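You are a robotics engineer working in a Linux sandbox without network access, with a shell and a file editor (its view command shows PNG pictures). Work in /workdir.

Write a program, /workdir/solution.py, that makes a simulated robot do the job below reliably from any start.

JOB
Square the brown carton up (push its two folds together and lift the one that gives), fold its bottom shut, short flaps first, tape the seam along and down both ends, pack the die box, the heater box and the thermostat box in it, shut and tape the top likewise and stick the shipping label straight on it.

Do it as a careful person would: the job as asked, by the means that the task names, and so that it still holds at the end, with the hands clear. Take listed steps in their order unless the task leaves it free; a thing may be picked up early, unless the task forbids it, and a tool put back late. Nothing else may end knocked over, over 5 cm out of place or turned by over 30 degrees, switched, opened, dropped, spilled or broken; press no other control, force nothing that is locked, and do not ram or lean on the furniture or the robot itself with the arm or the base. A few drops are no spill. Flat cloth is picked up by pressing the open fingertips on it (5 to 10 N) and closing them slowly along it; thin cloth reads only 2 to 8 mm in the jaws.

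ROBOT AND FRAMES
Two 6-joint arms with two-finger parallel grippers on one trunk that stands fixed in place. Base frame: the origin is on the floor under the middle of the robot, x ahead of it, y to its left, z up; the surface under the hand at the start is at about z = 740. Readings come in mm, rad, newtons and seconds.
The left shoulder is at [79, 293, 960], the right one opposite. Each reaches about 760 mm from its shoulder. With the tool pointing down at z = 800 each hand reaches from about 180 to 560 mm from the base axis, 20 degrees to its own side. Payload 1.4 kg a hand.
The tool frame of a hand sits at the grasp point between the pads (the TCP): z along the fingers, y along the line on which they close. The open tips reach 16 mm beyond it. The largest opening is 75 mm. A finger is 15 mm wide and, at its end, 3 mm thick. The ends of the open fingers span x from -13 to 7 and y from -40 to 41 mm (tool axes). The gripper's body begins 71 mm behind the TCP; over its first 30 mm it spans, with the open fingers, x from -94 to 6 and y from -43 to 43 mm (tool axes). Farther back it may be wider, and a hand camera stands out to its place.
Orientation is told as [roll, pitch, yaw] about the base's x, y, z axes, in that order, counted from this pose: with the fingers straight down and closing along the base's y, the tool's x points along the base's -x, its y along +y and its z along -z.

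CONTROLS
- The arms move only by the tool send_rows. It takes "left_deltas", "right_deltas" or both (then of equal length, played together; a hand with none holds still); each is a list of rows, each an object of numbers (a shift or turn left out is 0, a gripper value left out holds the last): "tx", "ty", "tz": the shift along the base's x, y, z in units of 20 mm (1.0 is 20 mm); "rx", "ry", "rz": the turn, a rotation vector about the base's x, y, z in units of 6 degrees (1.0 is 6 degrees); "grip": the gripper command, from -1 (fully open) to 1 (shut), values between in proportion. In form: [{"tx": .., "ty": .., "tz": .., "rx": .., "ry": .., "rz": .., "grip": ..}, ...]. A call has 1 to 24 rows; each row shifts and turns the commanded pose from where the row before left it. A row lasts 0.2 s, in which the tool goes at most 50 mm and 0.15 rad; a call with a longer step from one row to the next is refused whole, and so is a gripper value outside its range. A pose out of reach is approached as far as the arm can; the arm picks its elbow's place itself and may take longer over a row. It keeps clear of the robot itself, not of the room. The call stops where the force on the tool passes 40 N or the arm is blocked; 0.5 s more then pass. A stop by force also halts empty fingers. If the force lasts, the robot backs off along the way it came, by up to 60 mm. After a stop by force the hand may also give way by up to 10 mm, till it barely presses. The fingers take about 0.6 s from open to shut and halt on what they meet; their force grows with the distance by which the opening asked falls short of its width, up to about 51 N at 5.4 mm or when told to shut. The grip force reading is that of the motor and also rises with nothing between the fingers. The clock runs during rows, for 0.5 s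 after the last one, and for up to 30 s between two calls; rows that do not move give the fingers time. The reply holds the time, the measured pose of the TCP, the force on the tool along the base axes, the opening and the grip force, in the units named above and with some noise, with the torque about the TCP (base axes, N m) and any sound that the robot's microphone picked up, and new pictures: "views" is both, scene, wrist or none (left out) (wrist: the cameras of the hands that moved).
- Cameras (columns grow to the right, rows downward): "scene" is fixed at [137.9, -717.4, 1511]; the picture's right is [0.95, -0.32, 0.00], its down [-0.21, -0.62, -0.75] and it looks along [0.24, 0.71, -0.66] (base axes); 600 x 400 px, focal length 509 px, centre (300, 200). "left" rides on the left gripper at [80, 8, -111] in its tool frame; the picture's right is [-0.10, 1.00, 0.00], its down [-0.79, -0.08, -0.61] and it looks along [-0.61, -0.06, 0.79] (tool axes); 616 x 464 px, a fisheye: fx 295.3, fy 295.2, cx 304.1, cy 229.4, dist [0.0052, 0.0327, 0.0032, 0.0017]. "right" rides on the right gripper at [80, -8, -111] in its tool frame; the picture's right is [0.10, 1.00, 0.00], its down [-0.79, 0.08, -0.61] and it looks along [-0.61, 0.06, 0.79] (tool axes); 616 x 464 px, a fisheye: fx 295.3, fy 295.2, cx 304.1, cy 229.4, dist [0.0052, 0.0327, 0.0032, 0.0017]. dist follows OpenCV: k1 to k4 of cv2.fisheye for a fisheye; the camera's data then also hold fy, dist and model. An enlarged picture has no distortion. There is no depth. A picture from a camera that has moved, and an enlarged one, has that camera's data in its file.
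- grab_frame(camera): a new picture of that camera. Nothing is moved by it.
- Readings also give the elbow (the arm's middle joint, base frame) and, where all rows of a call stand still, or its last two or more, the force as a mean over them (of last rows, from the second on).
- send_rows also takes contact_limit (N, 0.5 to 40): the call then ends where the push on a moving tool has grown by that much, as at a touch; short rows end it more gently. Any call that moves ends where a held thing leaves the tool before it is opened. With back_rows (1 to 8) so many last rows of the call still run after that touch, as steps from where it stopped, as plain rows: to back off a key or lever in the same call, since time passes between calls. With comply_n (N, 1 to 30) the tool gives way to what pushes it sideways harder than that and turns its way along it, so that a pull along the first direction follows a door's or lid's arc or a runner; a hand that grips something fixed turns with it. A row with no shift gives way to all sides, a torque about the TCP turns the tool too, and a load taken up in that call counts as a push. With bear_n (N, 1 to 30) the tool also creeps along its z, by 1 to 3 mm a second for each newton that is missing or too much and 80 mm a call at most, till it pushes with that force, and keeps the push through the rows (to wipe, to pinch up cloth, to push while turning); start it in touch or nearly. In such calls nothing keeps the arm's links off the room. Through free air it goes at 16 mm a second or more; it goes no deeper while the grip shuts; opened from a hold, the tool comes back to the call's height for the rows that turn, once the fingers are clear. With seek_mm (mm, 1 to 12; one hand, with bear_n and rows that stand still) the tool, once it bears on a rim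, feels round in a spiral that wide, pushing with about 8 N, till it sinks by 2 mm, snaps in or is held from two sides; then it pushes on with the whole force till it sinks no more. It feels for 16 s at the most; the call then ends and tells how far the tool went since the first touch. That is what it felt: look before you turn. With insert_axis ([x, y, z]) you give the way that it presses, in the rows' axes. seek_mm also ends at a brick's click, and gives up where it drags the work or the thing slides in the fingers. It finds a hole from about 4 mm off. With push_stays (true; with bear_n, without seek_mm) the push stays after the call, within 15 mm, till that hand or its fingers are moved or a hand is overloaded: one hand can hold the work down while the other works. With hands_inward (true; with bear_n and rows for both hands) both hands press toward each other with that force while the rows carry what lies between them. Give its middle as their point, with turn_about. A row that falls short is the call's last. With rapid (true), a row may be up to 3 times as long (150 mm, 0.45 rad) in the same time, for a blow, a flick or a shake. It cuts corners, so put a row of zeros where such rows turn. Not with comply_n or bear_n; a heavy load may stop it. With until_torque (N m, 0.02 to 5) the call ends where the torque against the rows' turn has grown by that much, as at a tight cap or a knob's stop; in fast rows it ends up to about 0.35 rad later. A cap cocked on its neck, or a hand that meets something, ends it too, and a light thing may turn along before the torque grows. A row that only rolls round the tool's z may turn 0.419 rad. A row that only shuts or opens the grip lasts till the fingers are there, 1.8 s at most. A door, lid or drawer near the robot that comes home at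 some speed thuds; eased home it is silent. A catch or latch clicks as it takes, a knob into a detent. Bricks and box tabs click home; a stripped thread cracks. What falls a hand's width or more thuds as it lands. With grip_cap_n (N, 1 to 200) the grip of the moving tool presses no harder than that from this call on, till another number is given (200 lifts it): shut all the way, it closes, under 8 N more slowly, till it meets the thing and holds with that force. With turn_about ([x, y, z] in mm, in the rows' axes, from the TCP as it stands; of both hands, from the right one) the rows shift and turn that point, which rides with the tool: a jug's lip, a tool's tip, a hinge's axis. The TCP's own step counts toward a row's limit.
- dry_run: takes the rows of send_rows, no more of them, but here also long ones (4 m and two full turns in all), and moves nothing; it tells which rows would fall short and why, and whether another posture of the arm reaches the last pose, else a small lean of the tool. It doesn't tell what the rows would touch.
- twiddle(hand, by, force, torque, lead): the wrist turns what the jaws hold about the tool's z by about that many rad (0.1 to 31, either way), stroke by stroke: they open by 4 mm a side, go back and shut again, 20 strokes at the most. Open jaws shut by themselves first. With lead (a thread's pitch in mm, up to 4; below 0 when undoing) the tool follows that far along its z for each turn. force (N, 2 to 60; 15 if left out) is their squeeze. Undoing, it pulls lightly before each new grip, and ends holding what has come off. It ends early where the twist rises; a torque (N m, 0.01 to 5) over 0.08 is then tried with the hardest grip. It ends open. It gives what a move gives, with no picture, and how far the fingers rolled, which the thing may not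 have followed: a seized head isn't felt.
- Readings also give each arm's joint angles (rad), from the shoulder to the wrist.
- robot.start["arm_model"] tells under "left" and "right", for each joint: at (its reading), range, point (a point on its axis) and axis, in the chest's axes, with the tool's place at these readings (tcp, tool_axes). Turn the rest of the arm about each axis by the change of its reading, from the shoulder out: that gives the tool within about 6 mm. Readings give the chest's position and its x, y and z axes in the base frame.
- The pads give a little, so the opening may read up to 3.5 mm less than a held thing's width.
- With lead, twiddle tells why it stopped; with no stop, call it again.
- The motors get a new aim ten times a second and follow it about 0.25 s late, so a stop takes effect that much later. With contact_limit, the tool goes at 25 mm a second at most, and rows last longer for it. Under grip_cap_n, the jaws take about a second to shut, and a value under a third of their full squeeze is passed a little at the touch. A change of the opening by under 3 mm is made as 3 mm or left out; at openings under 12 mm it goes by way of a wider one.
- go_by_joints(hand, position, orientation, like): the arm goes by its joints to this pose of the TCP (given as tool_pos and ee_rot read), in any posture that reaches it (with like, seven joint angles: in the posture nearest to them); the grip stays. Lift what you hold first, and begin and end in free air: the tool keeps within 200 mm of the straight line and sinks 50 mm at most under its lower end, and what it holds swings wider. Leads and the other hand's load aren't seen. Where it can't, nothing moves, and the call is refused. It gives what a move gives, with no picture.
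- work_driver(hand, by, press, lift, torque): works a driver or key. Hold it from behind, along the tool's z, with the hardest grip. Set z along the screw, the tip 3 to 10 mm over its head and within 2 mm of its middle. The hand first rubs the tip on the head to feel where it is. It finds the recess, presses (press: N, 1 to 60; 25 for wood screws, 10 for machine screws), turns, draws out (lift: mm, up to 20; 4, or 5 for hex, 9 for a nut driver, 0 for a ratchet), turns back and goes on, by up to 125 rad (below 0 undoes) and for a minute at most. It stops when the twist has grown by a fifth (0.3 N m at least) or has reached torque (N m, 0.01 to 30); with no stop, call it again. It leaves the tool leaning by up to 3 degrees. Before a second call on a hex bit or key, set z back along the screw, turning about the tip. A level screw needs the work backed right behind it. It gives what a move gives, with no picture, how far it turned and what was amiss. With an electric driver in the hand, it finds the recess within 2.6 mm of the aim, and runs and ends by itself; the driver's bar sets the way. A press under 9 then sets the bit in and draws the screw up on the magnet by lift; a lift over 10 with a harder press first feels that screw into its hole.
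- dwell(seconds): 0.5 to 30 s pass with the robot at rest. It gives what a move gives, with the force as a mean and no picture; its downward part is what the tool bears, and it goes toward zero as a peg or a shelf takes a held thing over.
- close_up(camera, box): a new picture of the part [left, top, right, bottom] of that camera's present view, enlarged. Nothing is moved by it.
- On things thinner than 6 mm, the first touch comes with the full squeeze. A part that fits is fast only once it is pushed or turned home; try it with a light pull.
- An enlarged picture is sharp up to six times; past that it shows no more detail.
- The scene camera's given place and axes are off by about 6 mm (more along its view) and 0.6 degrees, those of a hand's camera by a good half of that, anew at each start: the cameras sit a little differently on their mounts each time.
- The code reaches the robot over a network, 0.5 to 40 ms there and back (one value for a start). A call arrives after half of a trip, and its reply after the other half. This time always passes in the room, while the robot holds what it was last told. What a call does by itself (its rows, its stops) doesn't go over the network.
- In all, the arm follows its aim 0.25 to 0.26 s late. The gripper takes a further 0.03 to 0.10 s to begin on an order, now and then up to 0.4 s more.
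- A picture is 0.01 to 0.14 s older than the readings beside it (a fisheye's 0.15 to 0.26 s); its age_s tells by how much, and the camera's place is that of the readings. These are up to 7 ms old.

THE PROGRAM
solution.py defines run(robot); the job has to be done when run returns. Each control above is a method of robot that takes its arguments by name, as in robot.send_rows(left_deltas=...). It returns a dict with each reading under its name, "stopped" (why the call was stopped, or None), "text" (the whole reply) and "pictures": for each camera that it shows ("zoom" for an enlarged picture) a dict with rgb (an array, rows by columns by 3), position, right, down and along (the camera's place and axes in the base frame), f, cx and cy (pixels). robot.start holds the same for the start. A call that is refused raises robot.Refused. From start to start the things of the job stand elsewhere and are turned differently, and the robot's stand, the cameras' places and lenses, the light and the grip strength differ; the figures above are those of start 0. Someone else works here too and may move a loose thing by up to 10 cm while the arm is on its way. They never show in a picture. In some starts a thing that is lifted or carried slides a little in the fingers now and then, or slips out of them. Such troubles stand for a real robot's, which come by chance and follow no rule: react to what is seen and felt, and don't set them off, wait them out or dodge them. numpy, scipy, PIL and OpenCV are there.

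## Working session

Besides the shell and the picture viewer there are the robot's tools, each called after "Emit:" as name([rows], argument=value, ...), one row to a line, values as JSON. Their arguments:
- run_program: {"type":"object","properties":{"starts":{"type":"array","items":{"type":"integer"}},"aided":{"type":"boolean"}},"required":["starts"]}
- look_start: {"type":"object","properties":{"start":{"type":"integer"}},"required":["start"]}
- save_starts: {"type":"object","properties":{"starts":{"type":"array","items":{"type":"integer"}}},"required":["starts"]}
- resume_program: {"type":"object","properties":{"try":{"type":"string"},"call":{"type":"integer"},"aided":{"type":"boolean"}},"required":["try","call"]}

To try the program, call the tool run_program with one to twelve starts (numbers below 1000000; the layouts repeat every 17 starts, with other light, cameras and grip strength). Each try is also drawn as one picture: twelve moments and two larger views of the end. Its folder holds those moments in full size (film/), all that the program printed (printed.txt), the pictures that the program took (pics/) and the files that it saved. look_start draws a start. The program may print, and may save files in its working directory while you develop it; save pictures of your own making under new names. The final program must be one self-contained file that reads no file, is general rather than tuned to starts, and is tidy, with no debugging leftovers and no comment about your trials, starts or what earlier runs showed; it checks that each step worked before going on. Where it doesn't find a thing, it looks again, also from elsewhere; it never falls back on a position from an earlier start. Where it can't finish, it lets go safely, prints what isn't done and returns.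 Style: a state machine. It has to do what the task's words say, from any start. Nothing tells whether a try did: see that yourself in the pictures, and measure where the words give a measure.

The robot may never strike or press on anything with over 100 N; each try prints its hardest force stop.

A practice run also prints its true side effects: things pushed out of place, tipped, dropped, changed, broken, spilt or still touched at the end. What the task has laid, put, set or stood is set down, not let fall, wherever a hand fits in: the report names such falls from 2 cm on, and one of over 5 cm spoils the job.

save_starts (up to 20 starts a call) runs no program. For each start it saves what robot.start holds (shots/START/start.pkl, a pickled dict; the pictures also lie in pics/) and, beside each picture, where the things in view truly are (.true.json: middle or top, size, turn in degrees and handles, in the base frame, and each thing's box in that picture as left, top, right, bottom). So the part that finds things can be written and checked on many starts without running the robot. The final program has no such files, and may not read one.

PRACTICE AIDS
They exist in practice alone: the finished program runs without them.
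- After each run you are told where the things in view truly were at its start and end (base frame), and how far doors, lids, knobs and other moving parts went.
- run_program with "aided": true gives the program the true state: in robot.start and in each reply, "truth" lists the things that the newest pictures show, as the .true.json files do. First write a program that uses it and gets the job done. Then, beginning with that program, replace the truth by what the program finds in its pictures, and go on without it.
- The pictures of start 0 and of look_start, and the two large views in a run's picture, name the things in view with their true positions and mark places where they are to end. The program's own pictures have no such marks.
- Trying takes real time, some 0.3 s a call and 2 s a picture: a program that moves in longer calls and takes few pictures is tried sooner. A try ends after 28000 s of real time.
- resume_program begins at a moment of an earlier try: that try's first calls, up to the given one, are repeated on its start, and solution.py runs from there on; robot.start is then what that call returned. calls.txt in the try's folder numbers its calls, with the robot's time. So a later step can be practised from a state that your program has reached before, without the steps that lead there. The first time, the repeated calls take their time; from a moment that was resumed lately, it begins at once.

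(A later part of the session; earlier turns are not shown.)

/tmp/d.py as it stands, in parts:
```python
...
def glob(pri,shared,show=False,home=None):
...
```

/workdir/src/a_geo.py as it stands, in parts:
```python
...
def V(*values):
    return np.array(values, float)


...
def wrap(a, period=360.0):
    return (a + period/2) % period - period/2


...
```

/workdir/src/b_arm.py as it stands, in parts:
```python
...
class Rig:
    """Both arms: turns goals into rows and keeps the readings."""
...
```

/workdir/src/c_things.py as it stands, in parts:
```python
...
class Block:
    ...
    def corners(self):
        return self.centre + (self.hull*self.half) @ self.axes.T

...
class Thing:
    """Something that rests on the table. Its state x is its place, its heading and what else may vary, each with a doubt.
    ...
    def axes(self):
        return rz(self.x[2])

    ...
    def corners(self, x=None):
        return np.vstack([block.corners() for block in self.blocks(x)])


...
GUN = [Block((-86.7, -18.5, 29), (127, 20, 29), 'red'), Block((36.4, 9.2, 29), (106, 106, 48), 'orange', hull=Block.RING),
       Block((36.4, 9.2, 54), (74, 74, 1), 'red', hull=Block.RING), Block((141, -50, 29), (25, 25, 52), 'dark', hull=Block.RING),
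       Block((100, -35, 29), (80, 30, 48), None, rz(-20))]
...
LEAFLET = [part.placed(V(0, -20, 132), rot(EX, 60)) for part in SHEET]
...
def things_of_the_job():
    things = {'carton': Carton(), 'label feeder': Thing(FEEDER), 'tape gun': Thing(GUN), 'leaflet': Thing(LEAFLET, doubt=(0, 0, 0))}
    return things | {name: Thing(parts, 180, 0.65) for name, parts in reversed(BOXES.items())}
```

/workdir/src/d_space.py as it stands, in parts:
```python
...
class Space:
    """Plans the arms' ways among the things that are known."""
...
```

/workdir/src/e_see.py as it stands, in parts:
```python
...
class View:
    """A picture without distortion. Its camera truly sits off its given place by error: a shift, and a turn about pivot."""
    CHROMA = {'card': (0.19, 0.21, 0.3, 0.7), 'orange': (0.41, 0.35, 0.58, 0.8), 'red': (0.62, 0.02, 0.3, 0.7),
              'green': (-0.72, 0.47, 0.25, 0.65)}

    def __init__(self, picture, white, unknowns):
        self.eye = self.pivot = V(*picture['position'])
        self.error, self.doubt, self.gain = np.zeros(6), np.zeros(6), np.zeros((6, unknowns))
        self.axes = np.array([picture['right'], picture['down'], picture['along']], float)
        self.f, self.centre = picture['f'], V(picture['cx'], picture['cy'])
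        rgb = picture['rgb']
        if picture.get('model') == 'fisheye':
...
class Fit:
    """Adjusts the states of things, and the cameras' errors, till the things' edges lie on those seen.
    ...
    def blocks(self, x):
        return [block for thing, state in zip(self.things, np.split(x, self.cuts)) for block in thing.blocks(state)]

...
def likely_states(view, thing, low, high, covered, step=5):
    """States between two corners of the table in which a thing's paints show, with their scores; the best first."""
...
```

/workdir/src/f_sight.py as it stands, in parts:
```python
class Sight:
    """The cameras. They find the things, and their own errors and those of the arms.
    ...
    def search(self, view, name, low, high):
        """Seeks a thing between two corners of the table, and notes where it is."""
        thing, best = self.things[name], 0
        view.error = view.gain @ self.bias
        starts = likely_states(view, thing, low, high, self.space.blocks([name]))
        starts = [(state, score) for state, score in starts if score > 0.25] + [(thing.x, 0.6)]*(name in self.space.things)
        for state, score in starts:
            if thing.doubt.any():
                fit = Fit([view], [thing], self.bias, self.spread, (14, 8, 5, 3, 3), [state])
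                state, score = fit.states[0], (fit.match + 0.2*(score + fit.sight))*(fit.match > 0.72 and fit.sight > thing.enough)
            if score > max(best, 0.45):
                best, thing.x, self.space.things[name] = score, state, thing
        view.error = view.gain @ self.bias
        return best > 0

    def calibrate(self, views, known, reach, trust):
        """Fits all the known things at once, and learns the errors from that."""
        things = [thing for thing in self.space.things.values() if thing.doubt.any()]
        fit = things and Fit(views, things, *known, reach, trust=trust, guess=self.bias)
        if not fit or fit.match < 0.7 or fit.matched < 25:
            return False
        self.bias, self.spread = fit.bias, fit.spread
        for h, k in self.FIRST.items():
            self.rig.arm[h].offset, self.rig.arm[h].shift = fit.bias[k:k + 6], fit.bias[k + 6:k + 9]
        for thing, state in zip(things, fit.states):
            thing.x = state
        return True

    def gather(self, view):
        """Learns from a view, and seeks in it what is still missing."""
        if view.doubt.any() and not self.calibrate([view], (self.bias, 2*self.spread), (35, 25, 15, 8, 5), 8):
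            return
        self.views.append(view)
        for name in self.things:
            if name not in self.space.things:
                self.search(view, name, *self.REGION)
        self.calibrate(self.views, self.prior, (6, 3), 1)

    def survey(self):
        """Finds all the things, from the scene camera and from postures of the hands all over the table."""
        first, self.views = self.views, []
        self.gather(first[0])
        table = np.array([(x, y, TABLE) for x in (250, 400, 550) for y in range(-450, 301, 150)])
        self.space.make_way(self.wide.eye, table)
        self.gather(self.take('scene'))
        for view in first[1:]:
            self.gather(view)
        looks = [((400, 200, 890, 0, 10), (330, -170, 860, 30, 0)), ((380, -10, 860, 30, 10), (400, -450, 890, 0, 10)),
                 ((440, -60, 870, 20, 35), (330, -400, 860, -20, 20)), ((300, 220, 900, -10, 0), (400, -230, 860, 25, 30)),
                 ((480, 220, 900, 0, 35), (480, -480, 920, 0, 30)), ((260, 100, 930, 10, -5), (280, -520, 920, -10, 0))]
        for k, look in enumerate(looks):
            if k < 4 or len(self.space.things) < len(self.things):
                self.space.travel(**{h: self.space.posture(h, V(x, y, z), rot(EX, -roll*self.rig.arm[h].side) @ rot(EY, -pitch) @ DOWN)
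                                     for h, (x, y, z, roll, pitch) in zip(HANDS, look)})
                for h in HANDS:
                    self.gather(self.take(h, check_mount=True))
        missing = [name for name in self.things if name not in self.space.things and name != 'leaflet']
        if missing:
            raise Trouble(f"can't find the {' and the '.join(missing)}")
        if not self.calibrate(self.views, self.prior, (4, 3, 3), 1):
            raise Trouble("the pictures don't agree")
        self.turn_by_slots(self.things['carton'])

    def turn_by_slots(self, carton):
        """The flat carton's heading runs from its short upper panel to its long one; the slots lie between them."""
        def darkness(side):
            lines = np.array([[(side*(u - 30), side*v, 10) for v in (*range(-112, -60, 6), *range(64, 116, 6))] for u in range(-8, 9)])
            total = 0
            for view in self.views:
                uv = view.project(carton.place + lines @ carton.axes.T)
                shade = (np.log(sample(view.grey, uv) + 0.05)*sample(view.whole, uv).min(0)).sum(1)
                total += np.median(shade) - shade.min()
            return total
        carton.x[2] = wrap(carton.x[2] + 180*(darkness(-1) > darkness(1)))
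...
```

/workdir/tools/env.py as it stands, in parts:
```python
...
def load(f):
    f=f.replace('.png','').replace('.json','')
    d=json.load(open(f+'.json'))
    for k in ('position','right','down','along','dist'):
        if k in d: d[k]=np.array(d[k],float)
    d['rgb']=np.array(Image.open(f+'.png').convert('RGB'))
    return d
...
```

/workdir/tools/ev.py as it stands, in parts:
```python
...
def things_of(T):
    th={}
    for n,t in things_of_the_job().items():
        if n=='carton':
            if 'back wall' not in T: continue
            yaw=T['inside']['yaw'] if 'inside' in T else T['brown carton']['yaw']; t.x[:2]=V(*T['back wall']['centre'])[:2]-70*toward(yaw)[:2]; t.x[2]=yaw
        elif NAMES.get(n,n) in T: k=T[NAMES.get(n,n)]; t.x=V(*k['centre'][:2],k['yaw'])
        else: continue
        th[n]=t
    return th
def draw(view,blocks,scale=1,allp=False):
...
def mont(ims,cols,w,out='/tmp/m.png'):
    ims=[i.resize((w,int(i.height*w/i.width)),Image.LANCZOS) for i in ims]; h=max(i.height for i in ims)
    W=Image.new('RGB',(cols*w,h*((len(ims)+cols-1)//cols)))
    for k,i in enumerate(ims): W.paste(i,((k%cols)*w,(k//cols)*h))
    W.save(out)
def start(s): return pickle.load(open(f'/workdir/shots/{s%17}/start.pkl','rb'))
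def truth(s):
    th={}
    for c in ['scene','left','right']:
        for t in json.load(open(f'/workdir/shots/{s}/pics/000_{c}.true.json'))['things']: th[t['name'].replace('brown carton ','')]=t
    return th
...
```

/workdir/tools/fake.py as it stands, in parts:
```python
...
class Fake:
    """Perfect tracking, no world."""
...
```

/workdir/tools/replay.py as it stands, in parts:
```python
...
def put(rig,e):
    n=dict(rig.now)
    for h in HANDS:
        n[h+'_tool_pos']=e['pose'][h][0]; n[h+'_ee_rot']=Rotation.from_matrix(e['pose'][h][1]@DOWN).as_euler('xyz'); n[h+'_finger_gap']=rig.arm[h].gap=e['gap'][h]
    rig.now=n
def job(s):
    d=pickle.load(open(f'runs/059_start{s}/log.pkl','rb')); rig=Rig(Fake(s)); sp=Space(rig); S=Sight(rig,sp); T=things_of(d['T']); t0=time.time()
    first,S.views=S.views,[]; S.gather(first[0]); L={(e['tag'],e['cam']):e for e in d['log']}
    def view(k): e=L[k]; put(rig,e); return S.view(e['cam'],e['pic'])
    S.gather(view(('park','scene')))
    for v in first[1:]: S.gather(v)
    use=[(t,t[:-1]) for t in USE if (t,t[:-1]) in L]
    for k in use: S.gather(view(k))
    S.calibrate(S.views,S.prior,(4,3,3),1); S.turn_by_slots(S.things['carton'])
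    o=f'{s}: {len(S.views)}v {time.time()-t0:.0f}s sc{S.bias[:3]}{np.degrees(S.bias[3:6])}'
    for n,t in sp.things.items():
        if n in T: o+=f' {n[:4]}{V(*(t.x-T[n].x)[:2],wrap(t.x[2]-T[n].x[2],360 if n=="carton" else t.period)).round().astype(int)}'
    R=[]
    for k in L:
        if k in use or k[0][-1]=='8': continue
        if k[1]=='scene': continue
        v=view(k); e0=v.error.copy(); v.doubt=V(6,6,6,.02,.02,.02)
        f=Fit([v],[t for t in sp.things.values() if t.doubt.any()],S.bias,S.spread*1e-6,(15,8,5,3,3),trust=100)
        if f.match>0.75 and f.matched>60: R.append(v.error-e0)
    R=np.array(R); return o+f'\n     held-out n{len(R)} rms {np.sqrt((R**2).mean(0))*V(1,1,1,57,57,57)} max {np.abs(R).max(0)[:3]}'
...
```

```bash
cd /workdir; for f in 25 27 28 29 30 31 33; do echo "#### e$f"; cat dev/e$f.py; done
```

```text
#### e25
def rules(b,S): pass
def up(b,S):
    b.arm['right'].load=(2.4,RG.T@(V(30,0,0)-GP))
    b.pic('scene'); O,u,v=boxpose(b); T=O+53*EZ; t=-u
    def go(a,z,push=None,phi=-15,see=0,fix=None,lat=0,**kw):
        ok=b.move(right=Goal(T+a*t+z*EZ+lat*v,gunR(-EZ,t,phi)@RG,push=push,point=ROLLER),**kw)
        d=b.where('right',ROLLER)-T; R=b.pose('right')[1]@(gunR(-EZ,t,phi)@RG).T; r=np.degrees(log_rot(R))
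        o=f'[{b.n}] want {a} {z} {phi} roller {V(d@t,d@v,d[2])} rot {V(r@t,r@v,r[2])} F {V(*b.now["right_contact_force"]).round()}'
        if see:
            look(b,T-90*t-20*EZ,75)
            if 'red tape gun' in [x['name'] for x in b.newest]: d=troller(b)-T; o+=f' true {V(d@t,d@v,d[2])}'
            if 'brown carton' in b.T: d=boxpose(b)[0]-O; o+=f' carton {V(d@t,d@v)}'
        print(o)
        if fix is not None: b.steer('right',fix,ROLLER)
        if not ok: raise Trouble('stop')
    go(-140,40,speed=80); go(-140,40); go(-140,-40,speed=60); go(-130,-40,see=1,lat=3); go(-130,-40,lat=3)
    R=frame(sind(35)*u-cosd(35)*EZ,y=v)
    b.move(left=[Goal(T+60*t+100*v+70*EZ,R,-0.85),Goal(T+50*t+40*EZ,R,-0.85)],settle=2); b.show('over',['left'])
    b.move(left=Goal(T+50*t+2*EZ,push=-2*EZ),speed=50); b.move(left=Goal(push=-10*EZ),hold=2); b.show('firm',['left'])
    for F in (0.5,2,4):
        go(-116,-40,F*t,speed=30,lat=3); go(-116,-28,F*t,speed=30,lat=3,fix=[t]); go(-116,-40,F*t,speed=30,see=1,lat=3,fix=[t])
    go(-130,-40,phi=10,speed=30,lat=3,settle=3)
    for F in (0.5,2,4):
        go(-116,-40,F*t,phi=10,speed=30,lat=3); go(-116,-28,F*t,phi=10,speed=30,lat=3,fix=[t]); go(-116,-40,F*t,phi=10,speed=30,see=1,lat=3,fix=[t])
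    go(-116,0,4*t,phi=10,speed=30,lat=3); go(-130,20,phi=10,speed=30,lat=3); go(-60,80,phi=0,speed=80,see=1)
def run(robot): stages(robot,rules,up)
#### e27
def up(b,S): pass
def gundown(b,S):
    b.move(left=Goal(b.where('left')+60*EZ),speed=80); b.move(left=Goal(V(330,100,1000),rot(EY,-30)@DOWN))
    c,y0=S['gun0']; G=rz(58); P=c+G@GP; R=G@RG
    q,m=aik('right',P+150*EZ,R); print(m,np.degrees(q),np.degrees(b.arm['right'].q))
    b.move(right=Goal(q=q,point=TCP),turn=30,speed=150)
    b.move(right=Goal(P+15*EZ,R,point=TCP),speed=100,settle=3); b.move(right=Goal(P-2*EZ,R,point=TCP,push=0*EZ),speed=40); b.show('down',['right'])
    b.arm['right'].load=None
    b.move(right=Goal(grip=-0.4,point=TCP,push=0*EZ),hold=3); b.move(right=Goal(P-70*R[:,2],point=TCP)); b.pic('scene'); gstate(b)
    b.move(right=[Goal(P+150*EZ,rz(-60)@DOWN,point=TCP),Goal(V(400,-330,980),rot(EY,-20)@DOWN,1)],turn=60)
def swung(b,S):
    b.pic('scene'); O,u,v=boxpose(b)
    turn(b,O,heading(u),V(400,-140,O[2]),-135,104)
    O,u,v=boxpose(b)
    turn(b,O,heading(v),V(400,-140,O[2]),heading(v)-50,74)
    O,u,v=boxpose(b)
    turn(b,O,heading(v),V(400,-140,O[2]),-135,74)
    O,u,v=boxpose(b)
    turn(b,O,heading(-u),V(340,-140,O[2]),-90,104)
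def over(b,S):
    O,u,v=boxpose(b); u=u if u[1]<0 else -u; v=np.cross(EZ,u); a=heading(u); O=O*V(1,1,0)+TABLE*EZ
    def arc(pivot,P,back):
        return [(pivot+rot(u,-th)@(P-pivot)-back*th/90*v*0-3*EZ*(20<th<80),a) for th in range(0,91,10)]
    P=O-45*v+88*EZ; piv=O+74*v; path=arc(piv,P,0); print([p[0] for p in path])
    c=Clamp(b,104,path)
    c.go([(P+100*EZ,a,30),(P,a,18)],settle=3); c.go([(P,a,0,2),(P,a,0,7)],speed=40); b.show('squeezed')
    for k in (3,6,9):
        c.go([(M,a,0,7) for M,a in path[k-2:k+1]],speed=60); b.show('roll'); cfull(b)
    P=path[-1][0]; P1=P-290*v
    c.go([(P+8*EZ,a,0,7),(P1+8*EZ,a,0,7),(P1,a,0,7)],speed=80); b.show('back'); cfull(b)
    piv=piv-290*v+174*v; path=arc(piv,P1,0)
    for k in (3,6,9):
        c.go([(M,a,0,7) for M,a in path[k-2:k+1]],speed=60); b.show('roll'); cfull(b)
    P=path[-1][0]; c.go([(P,a,0,0),(P,a,20),(P+110*EZ,a,40)],speed=80); cfull(b)
def run(robot): stages(robot,up,gundown,swung,over)
#### e28
def swung(b,S): pass
def over(b,S):
    O,u,v=boxpose(b); u=u if u[1]<0 else -u; v=np.cross(EZ,u); a=heading(u); O=O*V(1,1,0)+TABLE*EZ
    piv=V(360,-140,TABLE)
    def arc(P0,rel,free):
        path=[]
        for th in range(0,91,10):
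            P=piv+rot(u,-th)@rel; k=max(0,1-th/free)
            path.append((P+k*(P0-piv-rel)-4*EZ*(25<th<85),a))
        return path
    P=O-45*v+90*EZ; p1=arc(P,-119*v+90*EZ,30); P1=p1[-1][0]-130*v; p2=arc(P1,-84*v+119*EZ,25)
    c=Clamp(b,106,p1+p2); F=6
    def st():
        for h in HANDS: b.steer(h,[u])
    c.go([(P+100*EZ,a,30),(P,a,18)],settle=3); c.go([(P,a,0,0),(P,a,-2,2),(P,a,-2,F)],speed=40); b.show('squeezed')
    for k in (3,6,9):
        c.go([(M,a,-2,F) for M,a in p1[k-2:k+1]],speed=60); b.show('roll'); cstate(b,cam='scene',walls=True); st()
    c.go([(P1,a,-2,F)],speed=80); b.show('back'); st()
    for k in (3,6,9):
        c.go([(M,a,-2,F) for M,a in p2[k-2:k+1]],speed=60); b.show('roll'); cstate(b,cam='scene',walls=True); st()
    P=p2[-1][0]; c.go([(P,a,0,0),(P,a,20),(P+130*EZ,a,50)],speed=80); cfull(b)
def placed(b,S):
    O,u,v=boxpose(b); u=u if u[1]<0 else -u
    turn(b,O,heading(u),V(365,-110,O[2]),-140,106,dz=10)
    b.move(right=Goal(V(330,-380,980),rot(EY,-10)@DOWN),left=Goal(V(330,150,980),rot(EY,-10)@DOWN)); cfull(b)
def run(robot): stages(robot,swung,over,placed)
#### e29
def over(b,S): pass
def upright(b,S):
    u=-rz(b.T['brown carton']['yaw'])@EX; v=np.cross(EZ,u); a=heading(u); O=V(*b.T['brown carton']['centre']); O[2]=TABLE
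    piv=V(360,-140,TABLE)
    def arc(P0,rel,free):
        path=[]
        for th in range(0,91,10):
            P=piv+rot(u,-th)@rel; k=max(0,1-th/free)
            path.append((P+k*(P0-piv-rel)-4*EZ*(35<th<85),a))
        return path
    P=O-38*v+32*EZ; P1=piv-91*v+32*EZ+20*v; p2=arc(P1,-91*v+32*EZ,30)
    c=Clamp(b,106,[(P,a)]+p2); F=5
    def st():
        for h in HANDS: b.steer(h,[u])
    c.go([(P+150*EZ,a,30),(P,a,18)],settle=3); c.go([(P,a,0,0),(P,a,-2,2),(P,a,-2,F)],speed=40); b.show('squeezed')
    c.go([(P1,a,-2,F)],speed=80); b.show('back'); st()
    for k in (3,6,9):
        c.go([(M,a,-2,F) for M,a in p2[k-2:k+1]],speed=60); b.show('roll'); cstate(b,cam='scene',walls=True); st()
    P=p2[-1][0]; c.go([(P,a,0,0),(P,a,20),(P+130*EZ,a,50)],speed=80); cfull(b)
def placed(b,S):
    O,u,v=boxpose(b); u=u if u[1]<0 else -u
    turn(b,O,heading(u),V(365,-110,O[2]),-140,106,dz=10,F=5)
    b.move(right=Goal(V(330,-380,980),rot(EY,-10)@DOWN),left=Goal(V(330,150,980),rot(EY,-10)@DOWN)); cfull(b)
def run(robot): stages(robot,over,upright,placed)
#### e30
def placed(b,S): pass
def gripv(gap): return 1-2*gap/75
def packed(b,S):
    for name,sg,a,w,tilt in (('die box',1,36,30,9),('thermostat box',-1,-60,34,9),('heater box',-1,-36,-25,0)):
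        b.pic('scene'); O,u,v=boxpose(b); u=u if u[0]>0 else -u; f=-np.cross(EZ,u); O[2]=748
        t=b.T[name]; c=V(*t['centre']); L,W,H=t['size']; print(name,t['size'],t['yaw'])
        top=c*V(1,1,0)+(TABLE+H-4)*EZ
        def axes(xh): return frame(-cosd(22)*EZ+sind(22)*xh,x=xh)
        R=max((axes(rz(t['yaw']+k)@EX) for k in (0,180)),key=lambda R:aik('left',top,R)[1])
        b.move(left=Goal(top+90*EZ,R,-1,point=TCP),turn=60); b.move(left=Goal(top+30*EZ,point=TCP),settle=2)
        b.move(left=Goal(top,point=TCP),speed=80); b.show('at',['left'])
        b.move(left=Goal(grip=1,point=TCP,push=0*EZ),hold=5,cap=14); b.show(f"grip {b.now['left_gripper_force']}",['left'])
        b.move(left=Goal(top+60*EZ,point=TCP),speed=100); b.show('lift',['left']); print(b.arm['left'].sag*1e3); b.pic('left'); print(b.T[name]['centre'],b.T[name]['tilt'])
        R0=axes(sg*u); Rt=lambda k:rot(np.cross(f,EZ),k)@R0
        hi=O+sg*28*u+(172+H+15)*EZ
        print([round(aik('left',p,R)[1]) for p,R in ((hi,Rt(25)),(hi,Rt(15)),(hi-100*EZ,Rt(10)),(O+a*u+w*f+H*EZ,Rt(tilt)))])
        k=next(k for k in range(5,45,5) if aik('left',hi,Rt(k))[1]>8)
        b.move(left=[Goal(V(top[0],top[1],hi[2]-30),point=TCP)]); q=aik('left',hi-100*f+10*EZ,Rt(k))[0]
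        b.move(left=[Goal(q=q,point=TCP),Goal(hi,Rt(k),point=TCP)],settle=2,turn=50); b.show('over',['left']); b.pic('left')
        b.move(left=Goal(O+sg*28*u+0.3*w*f+(H+55)*EZ,Rt(max(tilt,6)),point=TCP),speed=100); b.show('in',['left']); cstate(b,cam='scene')
        b.move(left=[Goal(O+a*u+w*f+(H+50)*EZ,Rt(tilt),point=TCP),Goal(O+a*u+w*f+(H+4)*EZ,point=TCP,push=0*EZ)],speed=60); b.show('down',['left']); b.pic('left'); print(b.T[name]['centre'],b.T[name]['tilt'])
        b.move(left=Goal(grip=gripv(W+8),point=TCP,push=0*EZ),hold=3)
        b.move(left=[Goal(O+a*u+w*f+(H+40)*EZ,point=TCP),Goal(O+sg*28*u+0.3*w*f+(H+70)*EZ,Rt(max(tilt,6)),point=TCP),Goal(hi-20*EZ,Rt(k),point=TCP)],speed=120); b.pic('left')
        d=V(*b.T[name]['centre'])-O; print('placed',V(d@u,d@f,d[2]),b.T[name]['tilt']); cstate(b,cam='scene')
        b.move(left=Goal(q=aik('left',V(330,130,980),rot(EY,-10)@DOWN)[0]),turn=60)
def run(robot): stages(robot,placed,packed)
#### e31
def gundown(b,S): pass
def gripv(gap): return 1-2*gap/75
def lstate(b,tag):
    print(f'[{b.n}]',tag,[{k:v for k,v in t.items() if k not in('name','box')} for t in b.newest if t['name']=='shipping label'])
def jaw(d,e,s): return frame(cosd(e)*d-sind(e)*EZ,x=s*np.cross(EZ,d))
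def peeled(b,S):
    b.pic('scene'); t=b.T['shipping label']; c=V(*t['centre']); d=rz(t['yaw'])@EY; P=c-(57-15)*d
    for s in (1,-1): print([(e,round(aik('left',P-TIP*jaw(d,e,s)[:,2],jaw(d,e,s))[1])) for e in range(10,70,5)])
    s=1; e=next(e for e in range(10,70,5) if aik('left',P-30*d-TIP*jaw(d,e,s)[:,2],jaw(d,e,s))[1]>8); R=jaw(d,e,s); S['s']=s; S['e']=e
    b.move(left=Goal(q=aik('left',P-70*d+90*EZ,R)[0],grip=gripv(26)),turn=50); b.move(left=Goal(P-35*d,R),settle=2); b.show('before',['left']); b.pic('left')
    b.move(left=Goal(P),speed=50,settle=2); b.show('at',['left']); b.pic('left'); look(b,c,60)
    b.move(left=Goal(grip=1,push=0*EZ),hold=4); b.show('grip',['left']); b.pic('left'); look(b,c,60); lstate(b,'')
    for k in (1,2,3):
        b.move(left=Goal(P+25*k*EZ),speed=40); b.show('up',['left']); b.pic('left'); look(b,c+15*k*EZ,70); lstate(b,'')
    b.move(left=Goal(P+160*EZ),speed=80); b.show('up',['left']); b.pic('left'); look(b,c+140*EZ,70); lstate(b,'')
def run(robot): stages(robot,gundown,peeled)
#### e33
def peeled(b,S): pass
def gripv(gap): return 1-2*gap/75
def lstate(b,tag):
    print(f'[{b.n}]',tag,[{k:v for k,v in t.items() if k not in('name','box','size')} for t in b.newest if t['name']=='shipping label'])
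def jaw(d,e,s): return frame(cosd(e)*d-sind(e)*EZ,x=s*np.cross(EZ,d))
def laid(b,S):
    b.pic('scene'); O,u,v=boxpose(b); T=O+53*EZ; d=u; s=S['s']; R=jaw(d,32,s); print(T)
    P=lambda a:T+57*d-101*(cosd(a)*d-sind(a)*EZ)
    def see(tag,pic=True):
        b.show(tag)
        if pic: look(b,T,90); lstate(b,tag)
    b.move(left=[Goal(b.where('left')+50*EZ),Goal(P(46)+35*EZ,R)],speed=120,settle=2)
    b.move(left=[Goal(P(a)) for a in (44,35,25,15,10)],speed=40); see('10')
    Rr=frame(unit(-EZ-0.45*d+0.4*v),y=d)
    Q=T+36*d
    b.move(right=[Goal(Q+120*EZ-60*v,Rr,1),Goal(Q+25*EZ)],settle=3); b.move(right=[Goal(Q,push=-1*EZ),Goal(Q,push=-8*EZ)],speed=40); see('pin')
    b.move(left=Goal(grip=gripv(22),push=0*EZ),hold=3); b.move(left=Goal(P(8)-4*d,push=0*EZ)); see('open'); b.pic('left')
    for k in (12,24,36,50):
        b.move(left=Goal(P(8)-k*d,push=0*EZ),speed=25); see(f'back{k}')
    b.pic('left')
    b.move(left=Goal(P(4)-90*d+50*EZ),speed=60); see('away'); b.pic('left')
    b.move(right=Goal(Q+20*EZ),speed=60)
    for a in (0,-38):
        b.move(right=[Goal(T+a*d+30*EZ),Goal(T+a*d,push=-1*EZ),Goal(T+a*d,push=-7*EZ)],speed=50,hold=2); b.move(right=Goal(T+a*d+30*EZ))
    b.move(right=Goal(T-150*v+80*EZ)); see('done'); b.pic('left')
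def run(robot): stages(robot,peeled,laid)
```

```bash
cd /workdir; cat > tools/replay2.py <<'EOF'
exec(open('/workdir/tools/replay.py').read().split("USE=[")[0])
USE=['left6','right3','left1','right6','left2','right2']
def job2(s):
    d=pickle.load(open(f'runs/059_start{s}/log.pkl','rb')); rig=Rig(Fake(s)); sp=Space(rig); S=Sight(rig,sp); T=things_of(d['T'])
    first,S.views=S.views,[]; L={(e['tag'],e['cam']):e for e in d['log']}
    def view(k): e=L[k]; put(rig,e); return S.view(e['cam'],e['pic'])
    sp.things.update(T); S.things.update(T)
    vs=[('scene0',first[0]),('park',view(('park','scene'))),('l0',first[1]),('r0',first[2])]+[(t,view((t,t[:-1]))) for t in USE if (t,t[:-1]) in L]
    S.calibrate([v for _,v in vs[:2]],S.prior,(25,15,8,5,3),30)
    o=f'{s} leaf {T["leaflet"].x if "leaflet" in T else None} gun {T["tape gun"].x}'
    for tag,v in vs:
        if v.doubt.any(): S.calibrate([v],(S.bias,2*S.spread),(35,25,15,8,5),30)
        v.error=v.gain@S.bias
        for name in ('leaflet','tape gun'):
            th=things_of_the_job()[name]
            if name=='leaflet': th.x[2]=-90; th.period=90
            c=likely_states(v,th,*S.REGION,sp.blocks([name]))
            st,sc=c[0]
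            if sc>0.25:
                o+=f'\n   {tag} {name[:4]} {(st-T[name].x).round() if name in T else st} {sc:.2f}'
                if name=='tape gun':
                    for st,sc in c[:3]:
                        if sc>0.25:
                            fit=Fit([v],[th],S.bias,S.spread,(14,8,5,3,3),[st]); o+=f' | {wrap(fit.states[0][2]-T[name].x[2]):.0f} c{sc:.2f} m{fit.match:.2f} s{fit.sight:.2f}'
    return o
for o in Pool(4).map(job2,(9,2,0,11,12,15)): print(o)
EOF
OMP_NUM_THREADS=1 python3 tools/replay2.py
```

```text
9 leaf [ 692. -260.  -84.] gun [ 391.  -539.1   30. ]
   scene0 leaf [-7.  0. -3.] 0.54
   scene0 tape [ 4. -1.  6.] 0.57 | -0 c0.57 m0.87 s0.98 | -144 c0.49 m0.67 s0.82 | 137 c0.47 m0.61 s0.90
   park leaf [-2.  0. -3.] 0.61
   park tape [ 64.  14. 120.] 0.26 | 119 c0.26 m0.57 s0.23 | 54 c0.26 m0.60 s0.25
   l0 leaf [-2.  5.  3.] 0.33
   r0 leaf [-47. -20. -27.] 0.33
   r0 tape [  64.   40. -204.] 0.60 | 157 c0.60 m0.55 s0.90 | -169 c0.57 m0.52 s0.91 | -8 c0.55 m0.54 s0.85
   left6 leaf [-2. 10.  3.] 0.51
   left1 leaf [-2.  5.  3.] 0.37
   left1 tape [ 49. -15.  78.] 0.55 | 79 c0.55 m0.61 s0.92 | 22 c0.46 m0.43 s0.92 | 107 c0.36 m0.41 s1.00
   right6 leaf [-12.  -5.  -9.] 0.35
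   right6 tape [  54.   50. -174.] 0.55 | -172 c0.55 m0.64 s0.72 | 157 c0.54 m0.63 s0.83 | 0 c0.52 m0.83 s0.70
   left2 leaf [3. 5. 3.] 0.57
   right2 leaf [3. 5. 3.] 0.50
2 leaf [ 718. -209.  -97.] gun [ 392.1 -423.     5.7]
   scene0 tape [  53.   48. -132.] 0.57 | -134 c0.57 m0.63 s0.84 | -1 c0.53 m0.75 s1.00 | -101 c0.48 m0.50 s0.92
   park leaf [-8. -6. -2.] 0.34
   park tape [3. 3. 0.] 0.53 | -1 c0.53 m0.75 s1.00 | -98 c0.45 m0.46 s1.00 | -134 c0.45 m0.51 s1.00
   l0 leaf [-3.  9. -2.] 0.29
   r0 tape [  48.   48. -120.] 0.56 | -122 c0.56 m0.53 s0.79 | -0 c0.54 m0.83 s1.00 | -148 c0.51 m0.47 s0.89
   left6 leaf [ 12. -11.  -2.] 0.55
   left1 leaf [-393. -486.  -14.] 0.26
   left1 tape [ 53. -26. 102.] 0.56 | 106 c0.56 m0.54 s0.95 | 65 c0.50 m0.45 s0.96 | 171 c0.39 m0.39 s0.97
   right6 leaf [-8. -1. -2.] 0.54
   right6 tape [  3.  24. -41.] 0.53 | -43 c0.53 m0.41 s0.71 | 140 c0.51 m0.52 s0.87 | -0 c0.50 m0.81 s0.55
   left2 leaf [-8.  9. -8.] 0.38
   right2 leaf [ 2. -1. -8.] 0.49
0 leaf [ 699. -225.  -90.] gun [ 414.1 -440.6   30. ]
   scene0 leaf [-4.  0. -3.] 0.68
   scene0 tape [ -9.  31. -54.] 0.28 | -55 c0.28 m0.61 s0.35 | 17 c0.26 m0.64 s0.35
   park leaf [-4.  0. -3.] 0.66
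   park tape [ -9.  31. -54.] 0.28 | -55 c0.28 m0.63 s0.34 | 17 c0.26 m0.58 s0.35
   l0 leaf [-19.  15.   3.] 0.40
   r0 leaf [-4.  0. -3.] 0.37
   r0 tape [  56.   51. -180.] 0.62 | -178 c0.62 m0.65 s0.75 | 145 c0.54 m0.69 s0.81 | -136 c0.51 m0.59 s0.87
   left6 leaf [ 1.  0. -3.] 0.58
   left1 leaf [-334. -470.   -3.] 0.30
   left1 tape [46. -9. 78.] 0.55 | 83 c0.55 m0.52 s0.98 | 37 c0.50 m0.44 s0.95 | 119 c0.40 m0.36 s0.99
   right6 leaf [-4.  0. -3.] 0.55
   right6 tape [  11.   56. -108.] 0.51 | -110 c0.51 m0.35 s0.93 | 142 c0.49 m0.54 s0.86 | -66 c0.47 m0.39 s0.77
   left2 leaf [ 1.  0. -3.] 0.55
   right2 leaf [ 1.  0. -3.] 0.56
11 leaf [ 729. -170.  -90.] gun [ 364.  -465.6    9.8]
   scene0 leaf [-4.  5. -3.] 0.34
   park leaf [-4.  0. -3.] 0.66
   park tape [ 71.   1. 134.] 0.43 | 132 c0.43 m1.00 s0.39 | -123 c0.42 m0.61 s0.57 | -177 c0.37 m0.52 s0.71
   l0 leaf [-4.  5. -3.] 0.35
   r0 leaf [-4.  0. -3.] 0.31
   r0 tape [ 41. -24.  74.] 0.59 | 72 c0.59 m0.74 s0.80 | 177 c0.55 m0.59 s0.89 | 0 c0.54 m0.93 s0.69
   left6 leaf [ 1.  0. -3.] 0.62
   left1 tape [ 51. -19.  98.] 0.60 | 96 c0.60 m0.60 s0.89 | 65 c0.51 m0.52 s0.96 | 36 c0.41 m0.42 s0.91
   right6 leaf [-9. -5. -3.] 0.56
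   right6 tape [ 76.  21. 158.] 0.58 | 161 c0.58 m0.68 s0.74 | -46 c0.57 m0.55 s0.54 | 45 c0.50 m0.45 s0.84
   left2 leaf [-19.  10.   3.] 0.32
   right2 leaf [-9.  5. -3.] 0.29
12 leaf None gun [ 413.9 -415.7   10.1]
   scene0 leaf [ 770. -125.  -93.] 0.66
   park leaf [ 770. -125.  -93.] 0.64
   r0 tape [ 56. -19.  98.] 0.56 | 99 c0.56 m0.74 s0.86 | 44 c0.55 m0.82 s0.60 | 7 c0.53 m0.75 s0.59
   left6 leaf [ 775. -120.  -93.] 0.46
   left1 leaf [ 345. -645.  -99.] 0.46
   left1 tape [ 46. -28.  86.] 0.53 | 77 c0.53 m0.52 s0.95 | 51 c0.42 m0.51 s0.94 | 115 c0.40 m0.52 s0.98
   right6 leaf [ 770. -125.  -93.] 0.53
   right6 tape [ 66.  -8. 116.] 0.52 | 109 c0.52 m0.47 s0.91 | 157 c0.50 m0.54 s0.85 | -50 c0.49 m0.36 s0.87
   left2 leaf [ 775. -120.  -93.] 0.42
   left2 tape [ 51. -23.  92.] 0.33 | 93 c0.33 m0.45 s0.55 | 49 c0.32 m0.43 s0.31
   right2 leaf [ 770. -120.  -93.] 0.34
15 leaf [700. -55. -92.] gun [ 366.8 -412.7   15.1]
   scene0 leaf [-5.  0. -1.] 0.66
   scene0 tape [ -2.  33. -51.] 0.31 | -55 c0.31 m0.50 s0.49 | 110 c0.29 m0.65 s0.35 | -0 c0.26 m0.71 s0.38
   park leaf [-5.  0. -1.] 0.63
   park tape [ -2.  28. -45.] 0.31 | -43 c0.31 m0.64 s0.40 | 107 c0.28 m0.68 s0.35 | 46 c0.26 m0.61 s0.36
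   r0 leaf [-35. -15. -19.] 0.28
   r0 tape [  73.   23. -189.] 0.60 | 177 c0.60 m0.64 s0.81 | -160 c0.59 m0.63 s0.79 | 70 c0.58 m0.73 s0.80
   left6 leaf [-10.  10.  -1.] 0.39
   left1 leaf [-5.  0. -1.] 0.38
   left1 tape [ 53. -17.  93.] 0.60 | 95 c0.60 m0.55 s0.90 | 55 c0.51 m0.48 s0.93 | 171 c0.43 m0.35 s0.95
   right6 leaf [-5. -5. -1.] 0.55
   right6 tape [ -2.  28. -51.] 0.59 | -50 c0.59 m0.52 s0.54 | 124 c0.51 m0.49 s0.92 | 0 c0.48 m0.78 s0.49
   left2 leaf [-5.  0. -1.] 0.58
   right2 leaf [-5.  5. -1.] 0.48
```

```bash
cd /workdir; cat > /tmp/g.py <<'EOF'
exec(open('/workdir/tools/replay.py').read().split("USE=[")[0])
ims=[]
for s,tags in ((9,['r0','right6']),(12,['r0','right1']),(15,['r0','right6'])):
    d=pickle.load(open(f'runs/059_start{s}/log.pkl','rb')); rig=Rig(Fake(s)); sp=Space(rig); S=Sight(rig,sp); T=things_of(d['T'])
    first,S.views=S.views,[]; L={(e['tag'],e['cam']):e for e in d['log']}
    def view(k): e=L[k]; put(rig,e); return S.view(e['cam'],e['pic'])
    sp.things.update(T); S.things.update(T)
    for t in tags:
        v=first[2] if t=='r0' else view((t,t[:-1]))
        S.calibrate([v],(S.bias,2*S.spread),(35,25,15,8,5),30)
        ims.append(draw(v,T['tape gun'].blocks()))
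mont(ims,2,700)
EOF
OMP_NUM_THREADS=1 python3 /tmp/g.py
```

```text
(no output)
```

View /tmp/m.png

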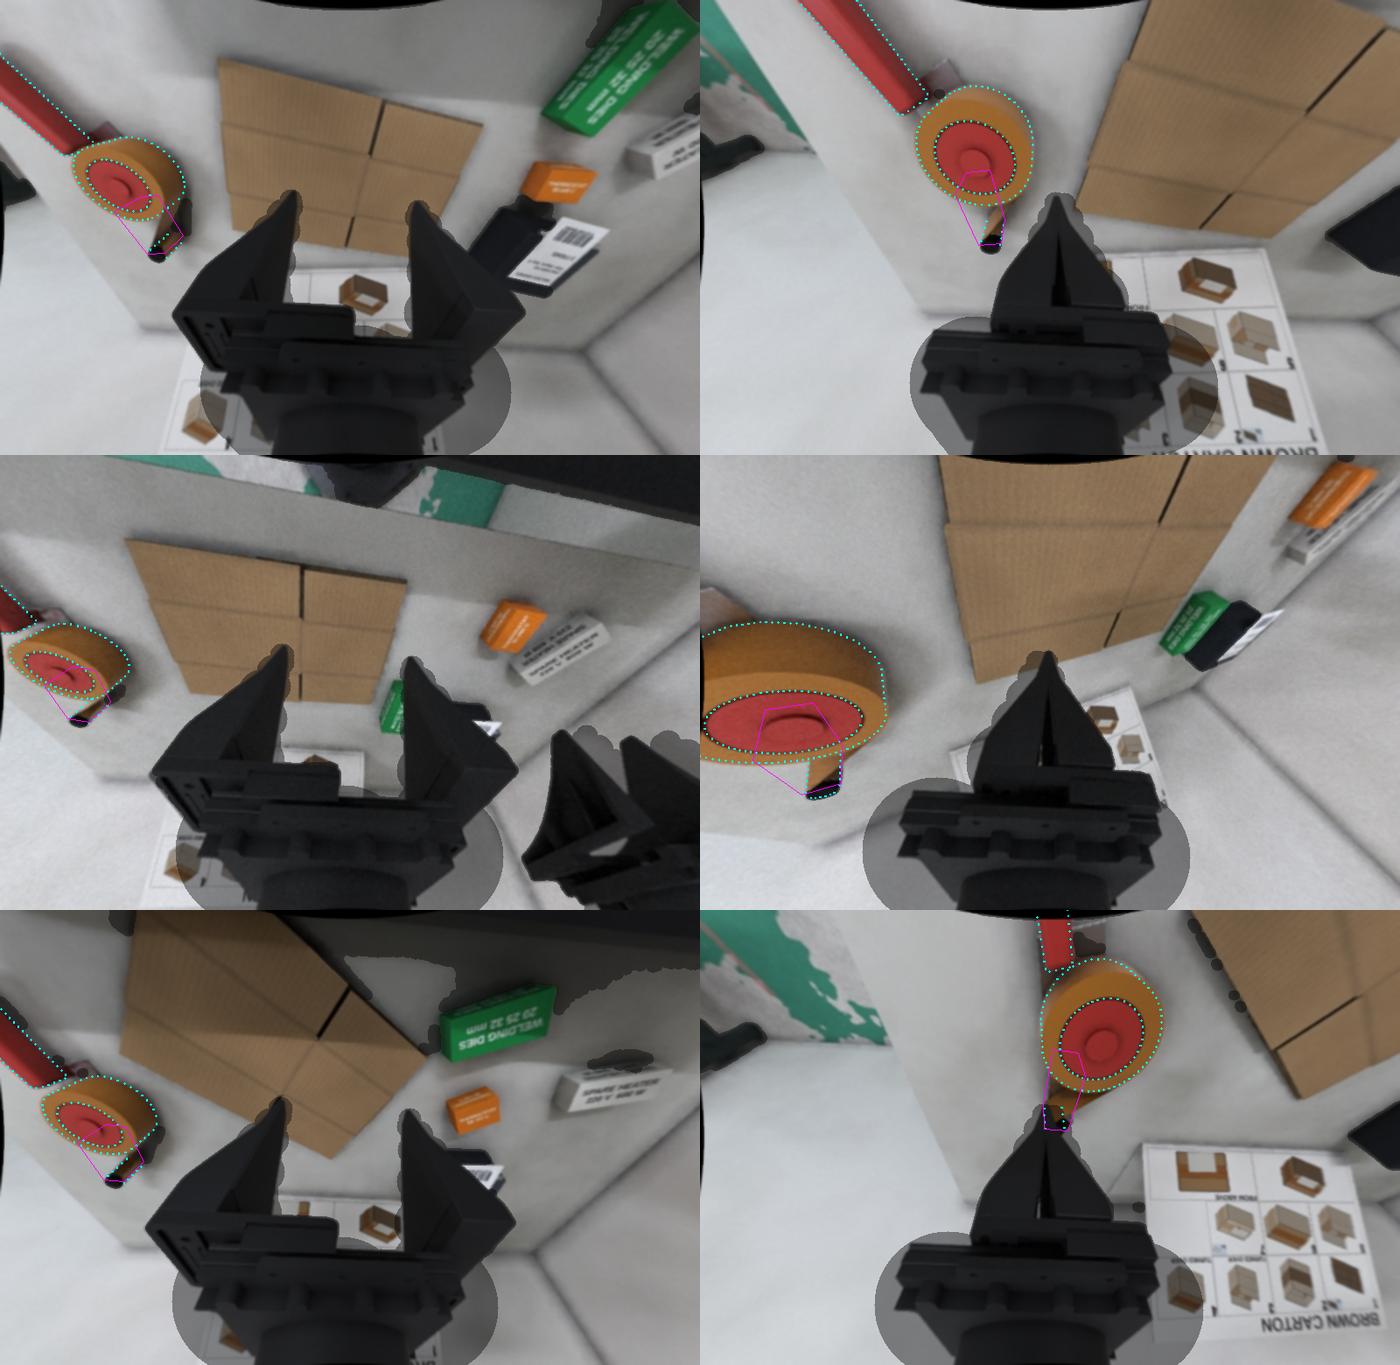

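```bash
cd /workdir; python3 - <<'EOF'
import re
p='src/c_things.py'; s=open(p).read()
s=s.replace("(74, 74, 1), 'red', hull","(74, 74, 1), 'hub', hull")
open(p,'w').write(s)
p='src/e_see.py'; s=open(p).read()
s=s.replace("""              'green': (-0.72, 0.47, 0.25, 0.65)}""","""              'hub': (0.62, 0.02, 0.3, 0.7), 'green': (-0.72, 0.47, 0.25, 0.65)}""")
open(p,'w').write(s)
EOF
sed -i "s/for name in ('leaflet','tape gun')/for name in ('tape gun',)/" tools/replay2.py; OMP_NUM_THREADS=1 python3 tools/replay2.py
```

```text
9 leaf [ 692. -260.  -84.] gun [ 391.  -539.1   30. ]
   scene0 tape [ 4. -1.  0.] 0.55 | -0 c0.55 m0.87 s0.98
   r0 tape [ -1.   5. -12.] 0.29 | -0 c0.29 m0.81 s0.82
   left1 tape [ -6.  10. -18.] 0.30 | -1 c0.30 m0.74 s0.92
   right6 tape [4. 0. 6.] 0.44 | 0 c0.44 m0.83 s0.70
2 leaf [ 718. -209.  -97.] gun [ 392.1 -423.     5.7]
   scene0 tape [3. 3. 0.] 0.55 | -1 c0.55 m0.75 s1.00
   park tape [3. 3. 0.] 0.56 | -1 c0.56 m0.75 s1.00
   r0 tape [3. 3. 0.] 0.57 | -0 c0.57 m0.83 s1.00
   left1 tape [ 58. -31.  96.] 0.36 | 97 c0.36 m0.54 s0.93 | -1 c0.28 m0.77 s0.95
   right6 tape [ 3. -1.  1.] 0.50 | -0 c0.50 m0.81 s0.55
0 leaf [ 699. -225.  -90.] gun [ 414.1 -440.6   30. ]
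   r0 tape [  1.   1. -12.] 0.30 | -0 c0.30 m0.93 s0.91
   left1 tape [ 41. -14.  60.] 0.28 | 65 c0.28 m0.56 s0.96 | -2 c0.26 m0.72 s0.97
   right6 tape [ 1.  1. -0.] 0.43 | 0 c0.43 m0.82 s0.73
11 leaf [ 729. -170.  -90.] gun [ 364.  -465.6    9.8]
   park tape [ 1.  6. -4.] 0.31 | 0 c0.31 m0.98 s0.59
   r0 tape [  1.   6. -10.] 0.35 | -0 c0.35 m0.93 s0.69 | 0 c0.30 m0.93 s0.69
   left1 tape [ 46. -29.  80.] 0.45 | 88 c0.45 m0.59 s0.95 | -34 c0.30 m0.52 s0.72 | 106 c0.26 m0.50 s0.93
   right6 tape [1. 1. 2.] 0.39 | 0 c0.39 m0.78 s0.49
12 leaf None gun [ 413.9 -415.7   10.1]
   r0 tape [  1.   6. -22.] 0.41 | -10 c0.41 m0.72 s0.65 | 0 c0.36 m0.81 s0.61 | 66 c0.27 m0.81 s0.68
   left1 tape [ 46. -28.  86.] 0.43 | 86 c0.43 m0.59 s0.91 | -3 c0.29 m0.82 s0.97
   right6 tape [ 1. -3.  2.] 0.45 | 0 c0.45 m0.85 s0.64
   left2 tape [ 61. -28.  86.] 0.25 | 88 c0.25 m0.44 s0.54
15 leaf [700. -55. -92.] gun [ 366.8 -412.7   15.1]
   r0 tape [  3.   3. -15.] 0.36 | -0 c0.36 m0.94 s0.65 | -0 c0.31 m0.94 s0.65
   left1 tape [ 48. -17.  87.] 0.42 | 90 c0.42 m0.62 s0.90
   right6 tape [ 3. -2.  3.] 0.46 | 0 c0.46 m0.78 s0.49
```

```bash
cd /workdir; python3 - <<'EOF'
p='src/f_sight.py'; s=open(p).read()
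s=s.replace("""        thing, best = self.things[name], 0
        view.error = view.gain @ self.bias
        starts = likely_states(view, thing, low, high, self.space.blocks([name]))
        starts = [(state, score) for state, score in starts if score > 0.25] + [(thing.x, 0.6)]*(name in self.space.things)
        for state, score in starts:
            if thing.doubt.any():
                fit = Fit([view], [thing], self.bias, self.spread, (14, 8, 5, 3, 3), [state])
                state, score = fit.states[0], (fit.match + 0.2*(score + fit.sight))*(fit.match > 0.72 and fit.sight > thing.enough)
            if score > max(best, 0.45):
                best, thing.x, self.space.things[name] = score, state, thing
""","""        thing, best = self.things[name], 0
        view.error = view.gain @ self.bias
        starts = likely_states(view, thing, low, high, self.space.blocks([name]))
        for state, score in [start for start in starts if start[1] > 0.25] + [(thing.x, 0.5)]*(name in self.space.things):
            fit = Fit([view], [thing], self.bias, self.spread, (14, 8, 5, 3, 3), [state])
            score = fit.match + 0.4*score + 0.2*fit.sight
            if fit.match > 0.72 and fit.sight > thing.enough and score > best:
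                best, thing.x, self.space.things[name] = score, fit.states[0], thing
""")
s=s.replace("""        things = [thing for thing in self.space.things.values() if thing.doubt.any()]
""","""        things = list(self.space.things.values())
""")
s=s.replace("""        for name in self.things:
            if name not in self.space.things:
                self.search(view, name, *self.REGION)
""","""        for name, thing in self.things.items():
            fit = name in self.space.things and Fit([view], [thing], self.bias, self.spread, (6, 3))
            if not fit or fit.match < 0.6 and fit.sight > thing.enough:
                self.search(view, name, *self.REGION)
""")
s=s.replace("""        missing = [name for name in self.things if name not in self.space.things and name != 'leaflet']
""","""        missing = [name for name in self.things if name not in self.space.things]
""")
s=s.replace("""        self.turn_by_slots(self.things['carton'])
""","""        self.turn_by_slots(self.things['carton'])
        self.find_leaflet()

    def find_leaflet(self):
        \"\"\"The leaflet stands at the back and faces the robot; it is known by its drawings.\"\"\"
        leaflet = Thing(LEAFLET, 90)
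        leaflet.x[2] = -90
        leaflet.x, score = max((likely_states(view, leaflet, *self.REGION, self.space.blocks())[0] for view in self.views),
                               key=lambda found: found[1])
        if score > 0.45:
            self.space.things['leaflet'] = leaflet
""")
open(p,'w').write(s)
p='src/c_things.py'; s=open(p).read()
s=s.replace(""", 'leaflet': Thing(LEAFLET, doubt=(0, 0, 0))}""","}")
open(p,'w').write(s)
EOF
sed -i 's/S.turn_by_slots(S.things\[.carton.\])/S.turn_by_slots(S.things["carton"]); S.find_leaflet()/; s/if t.doubt.any()\]/if t.parts is not LEAFLET]/' tools/replay.py
sed -i "s/for n,t in things_of_the_job().items():/for n,t in (things_of_the_job()|{'leaflet':Thing(LEAFLET)}).items():/" tools/ev.py
OMP_NUM_THREADS=1 python3 tools/replay.py | grep -v held
cat > tools/lay.py <<'EOF'
exec(open('/workdir/tools/ev.py').read())
COL={'carton':(160,120,70),'label feeder':(30,30,30),'tape gun':(200,40,40),'leaflet':(120,120,255),'die box':(0,150,80),'heater box':(150,150,150),'thermostat box':(255,140,0)}
def plan_pic(things,tag='',extra=(),k=0.36):
    im=Image.new('RGB',(int(1200*k),int(800*k)),'white'); d=ImageDraw.Draw(im)
    P=lambda p:((500-p[1])*k,(880-p[0])*k)
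    for x in range(100,900,100): d.line([P((x,500)),P((x,-700))],fill=(225,225,225))
    for y in range(-700,500,100): d.line([P((80,y)),P((880,y))],fill=(225,225,225) if y else (160,160,160))
    for n,t in things.items():
        for b in t.blocks():
            h=cv2.convexHull(b.corners()[:,:2].astype(np.float32))[:,0]; d.polygon([P(p) for p in h],outline=COL.get(n,'black'))
        if n=='carton': d.line([P(t.place),P(t.place+t.axes@V(100,0,0))],fill='red',width=2)
    for c,b in extra:
        h=cv2.convexHull(b.corners()[:,:2].astype(np.float32))[:,0]; d.polygon([P(p) for p in h],outline=c)
    d.text((4,4),tag,fill='black'); return im
def layout(s):
    T=truth(s)
    for f in glob.glob(f'/workdir/runs/0[56]*_start{s}/log.pkl'): T=pickle.load(open(f,'rb'))['T']|T
    return things_of(T)
if __name__=='__main__':
    for s in range(17): print(s,[n for n in COL if n not in layout(s)],end='; ')
    mont([plan_pic(layout(s),str(s)) for s in range(17)],4,432)
EOF
python3 tools/lay.py
```

```text
9: 10v 31s sc[-1.3 -2.1 11.9][ 0.1  0.5 -0.3] cart[-3  0  0] tape[-4  0  0] labe[-2  0 -1] ther[-2  0  0] die [-3  1 -1] heat[-2  0  0] leaf[-7  0 -3]
2: 9v 26s sc[-3.  -4.3  2.5][-0.   0.6 -0.3] cart[1 2 0] tape[ 2  0 -1] ther[1 4 2] die [3 4 0] heat[ 2  3 -1] labe[2 5 0] leaf[ 7 -6 -2]
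0: 10v 34s sc[-0.2 -5.2  9.4][ 0.1  0.3 -0. ] cart[-2  2 -1] die [0 3 0] heat[-1  1  1] labe[-1  1  0] ther[0 1 0] tape[-2  1  0] leaf[-9  0 -3]
11: 10v 33s sc[  4.5   0.5 -16.7][0.1 1.  0.2] ther[-2 -1  0] heat[-2 -1  0] cart[-6 -2  1] labe[-3 -1  0] tape[-2  0  0] leaf[-9  0 -3]
12: 10v 16s sc[ 3.8 -9.7 -6.5][ 1.  0. -0.] cart[-3 -2  0] labe[ 0 -1  0] die [ 0 -2  0] ther[ 0  1 -1] heat[ 0  1 -1] tape[-4 -4 -1]
15: 10v 14s sc[0.1 7.8 2.6][-0.2  0.1 -0. ] cart[ 0 -2  1] labe[-2  1  1] ther[-2  0  1] heat[-5 -1  0] tape[2 1 0] leaf[-5  5 -1]
0 []; 1 ['leaflet']; 2 []; 3 ['leaflet']; 4 []; 5 ['leaflet']; 6 ['tape gun', 'leaflet']; 7 ['tape gun']; 8 ['tape gun', 'leaflet']; 9 []; 10 ['leaflet']; 11 []; 12 ['leaflet']; 13 ['tape gun', 'leaflet']; 14 ['tape gun']; 15 []; 16 ['tape gun', 'leaflet']; 
```

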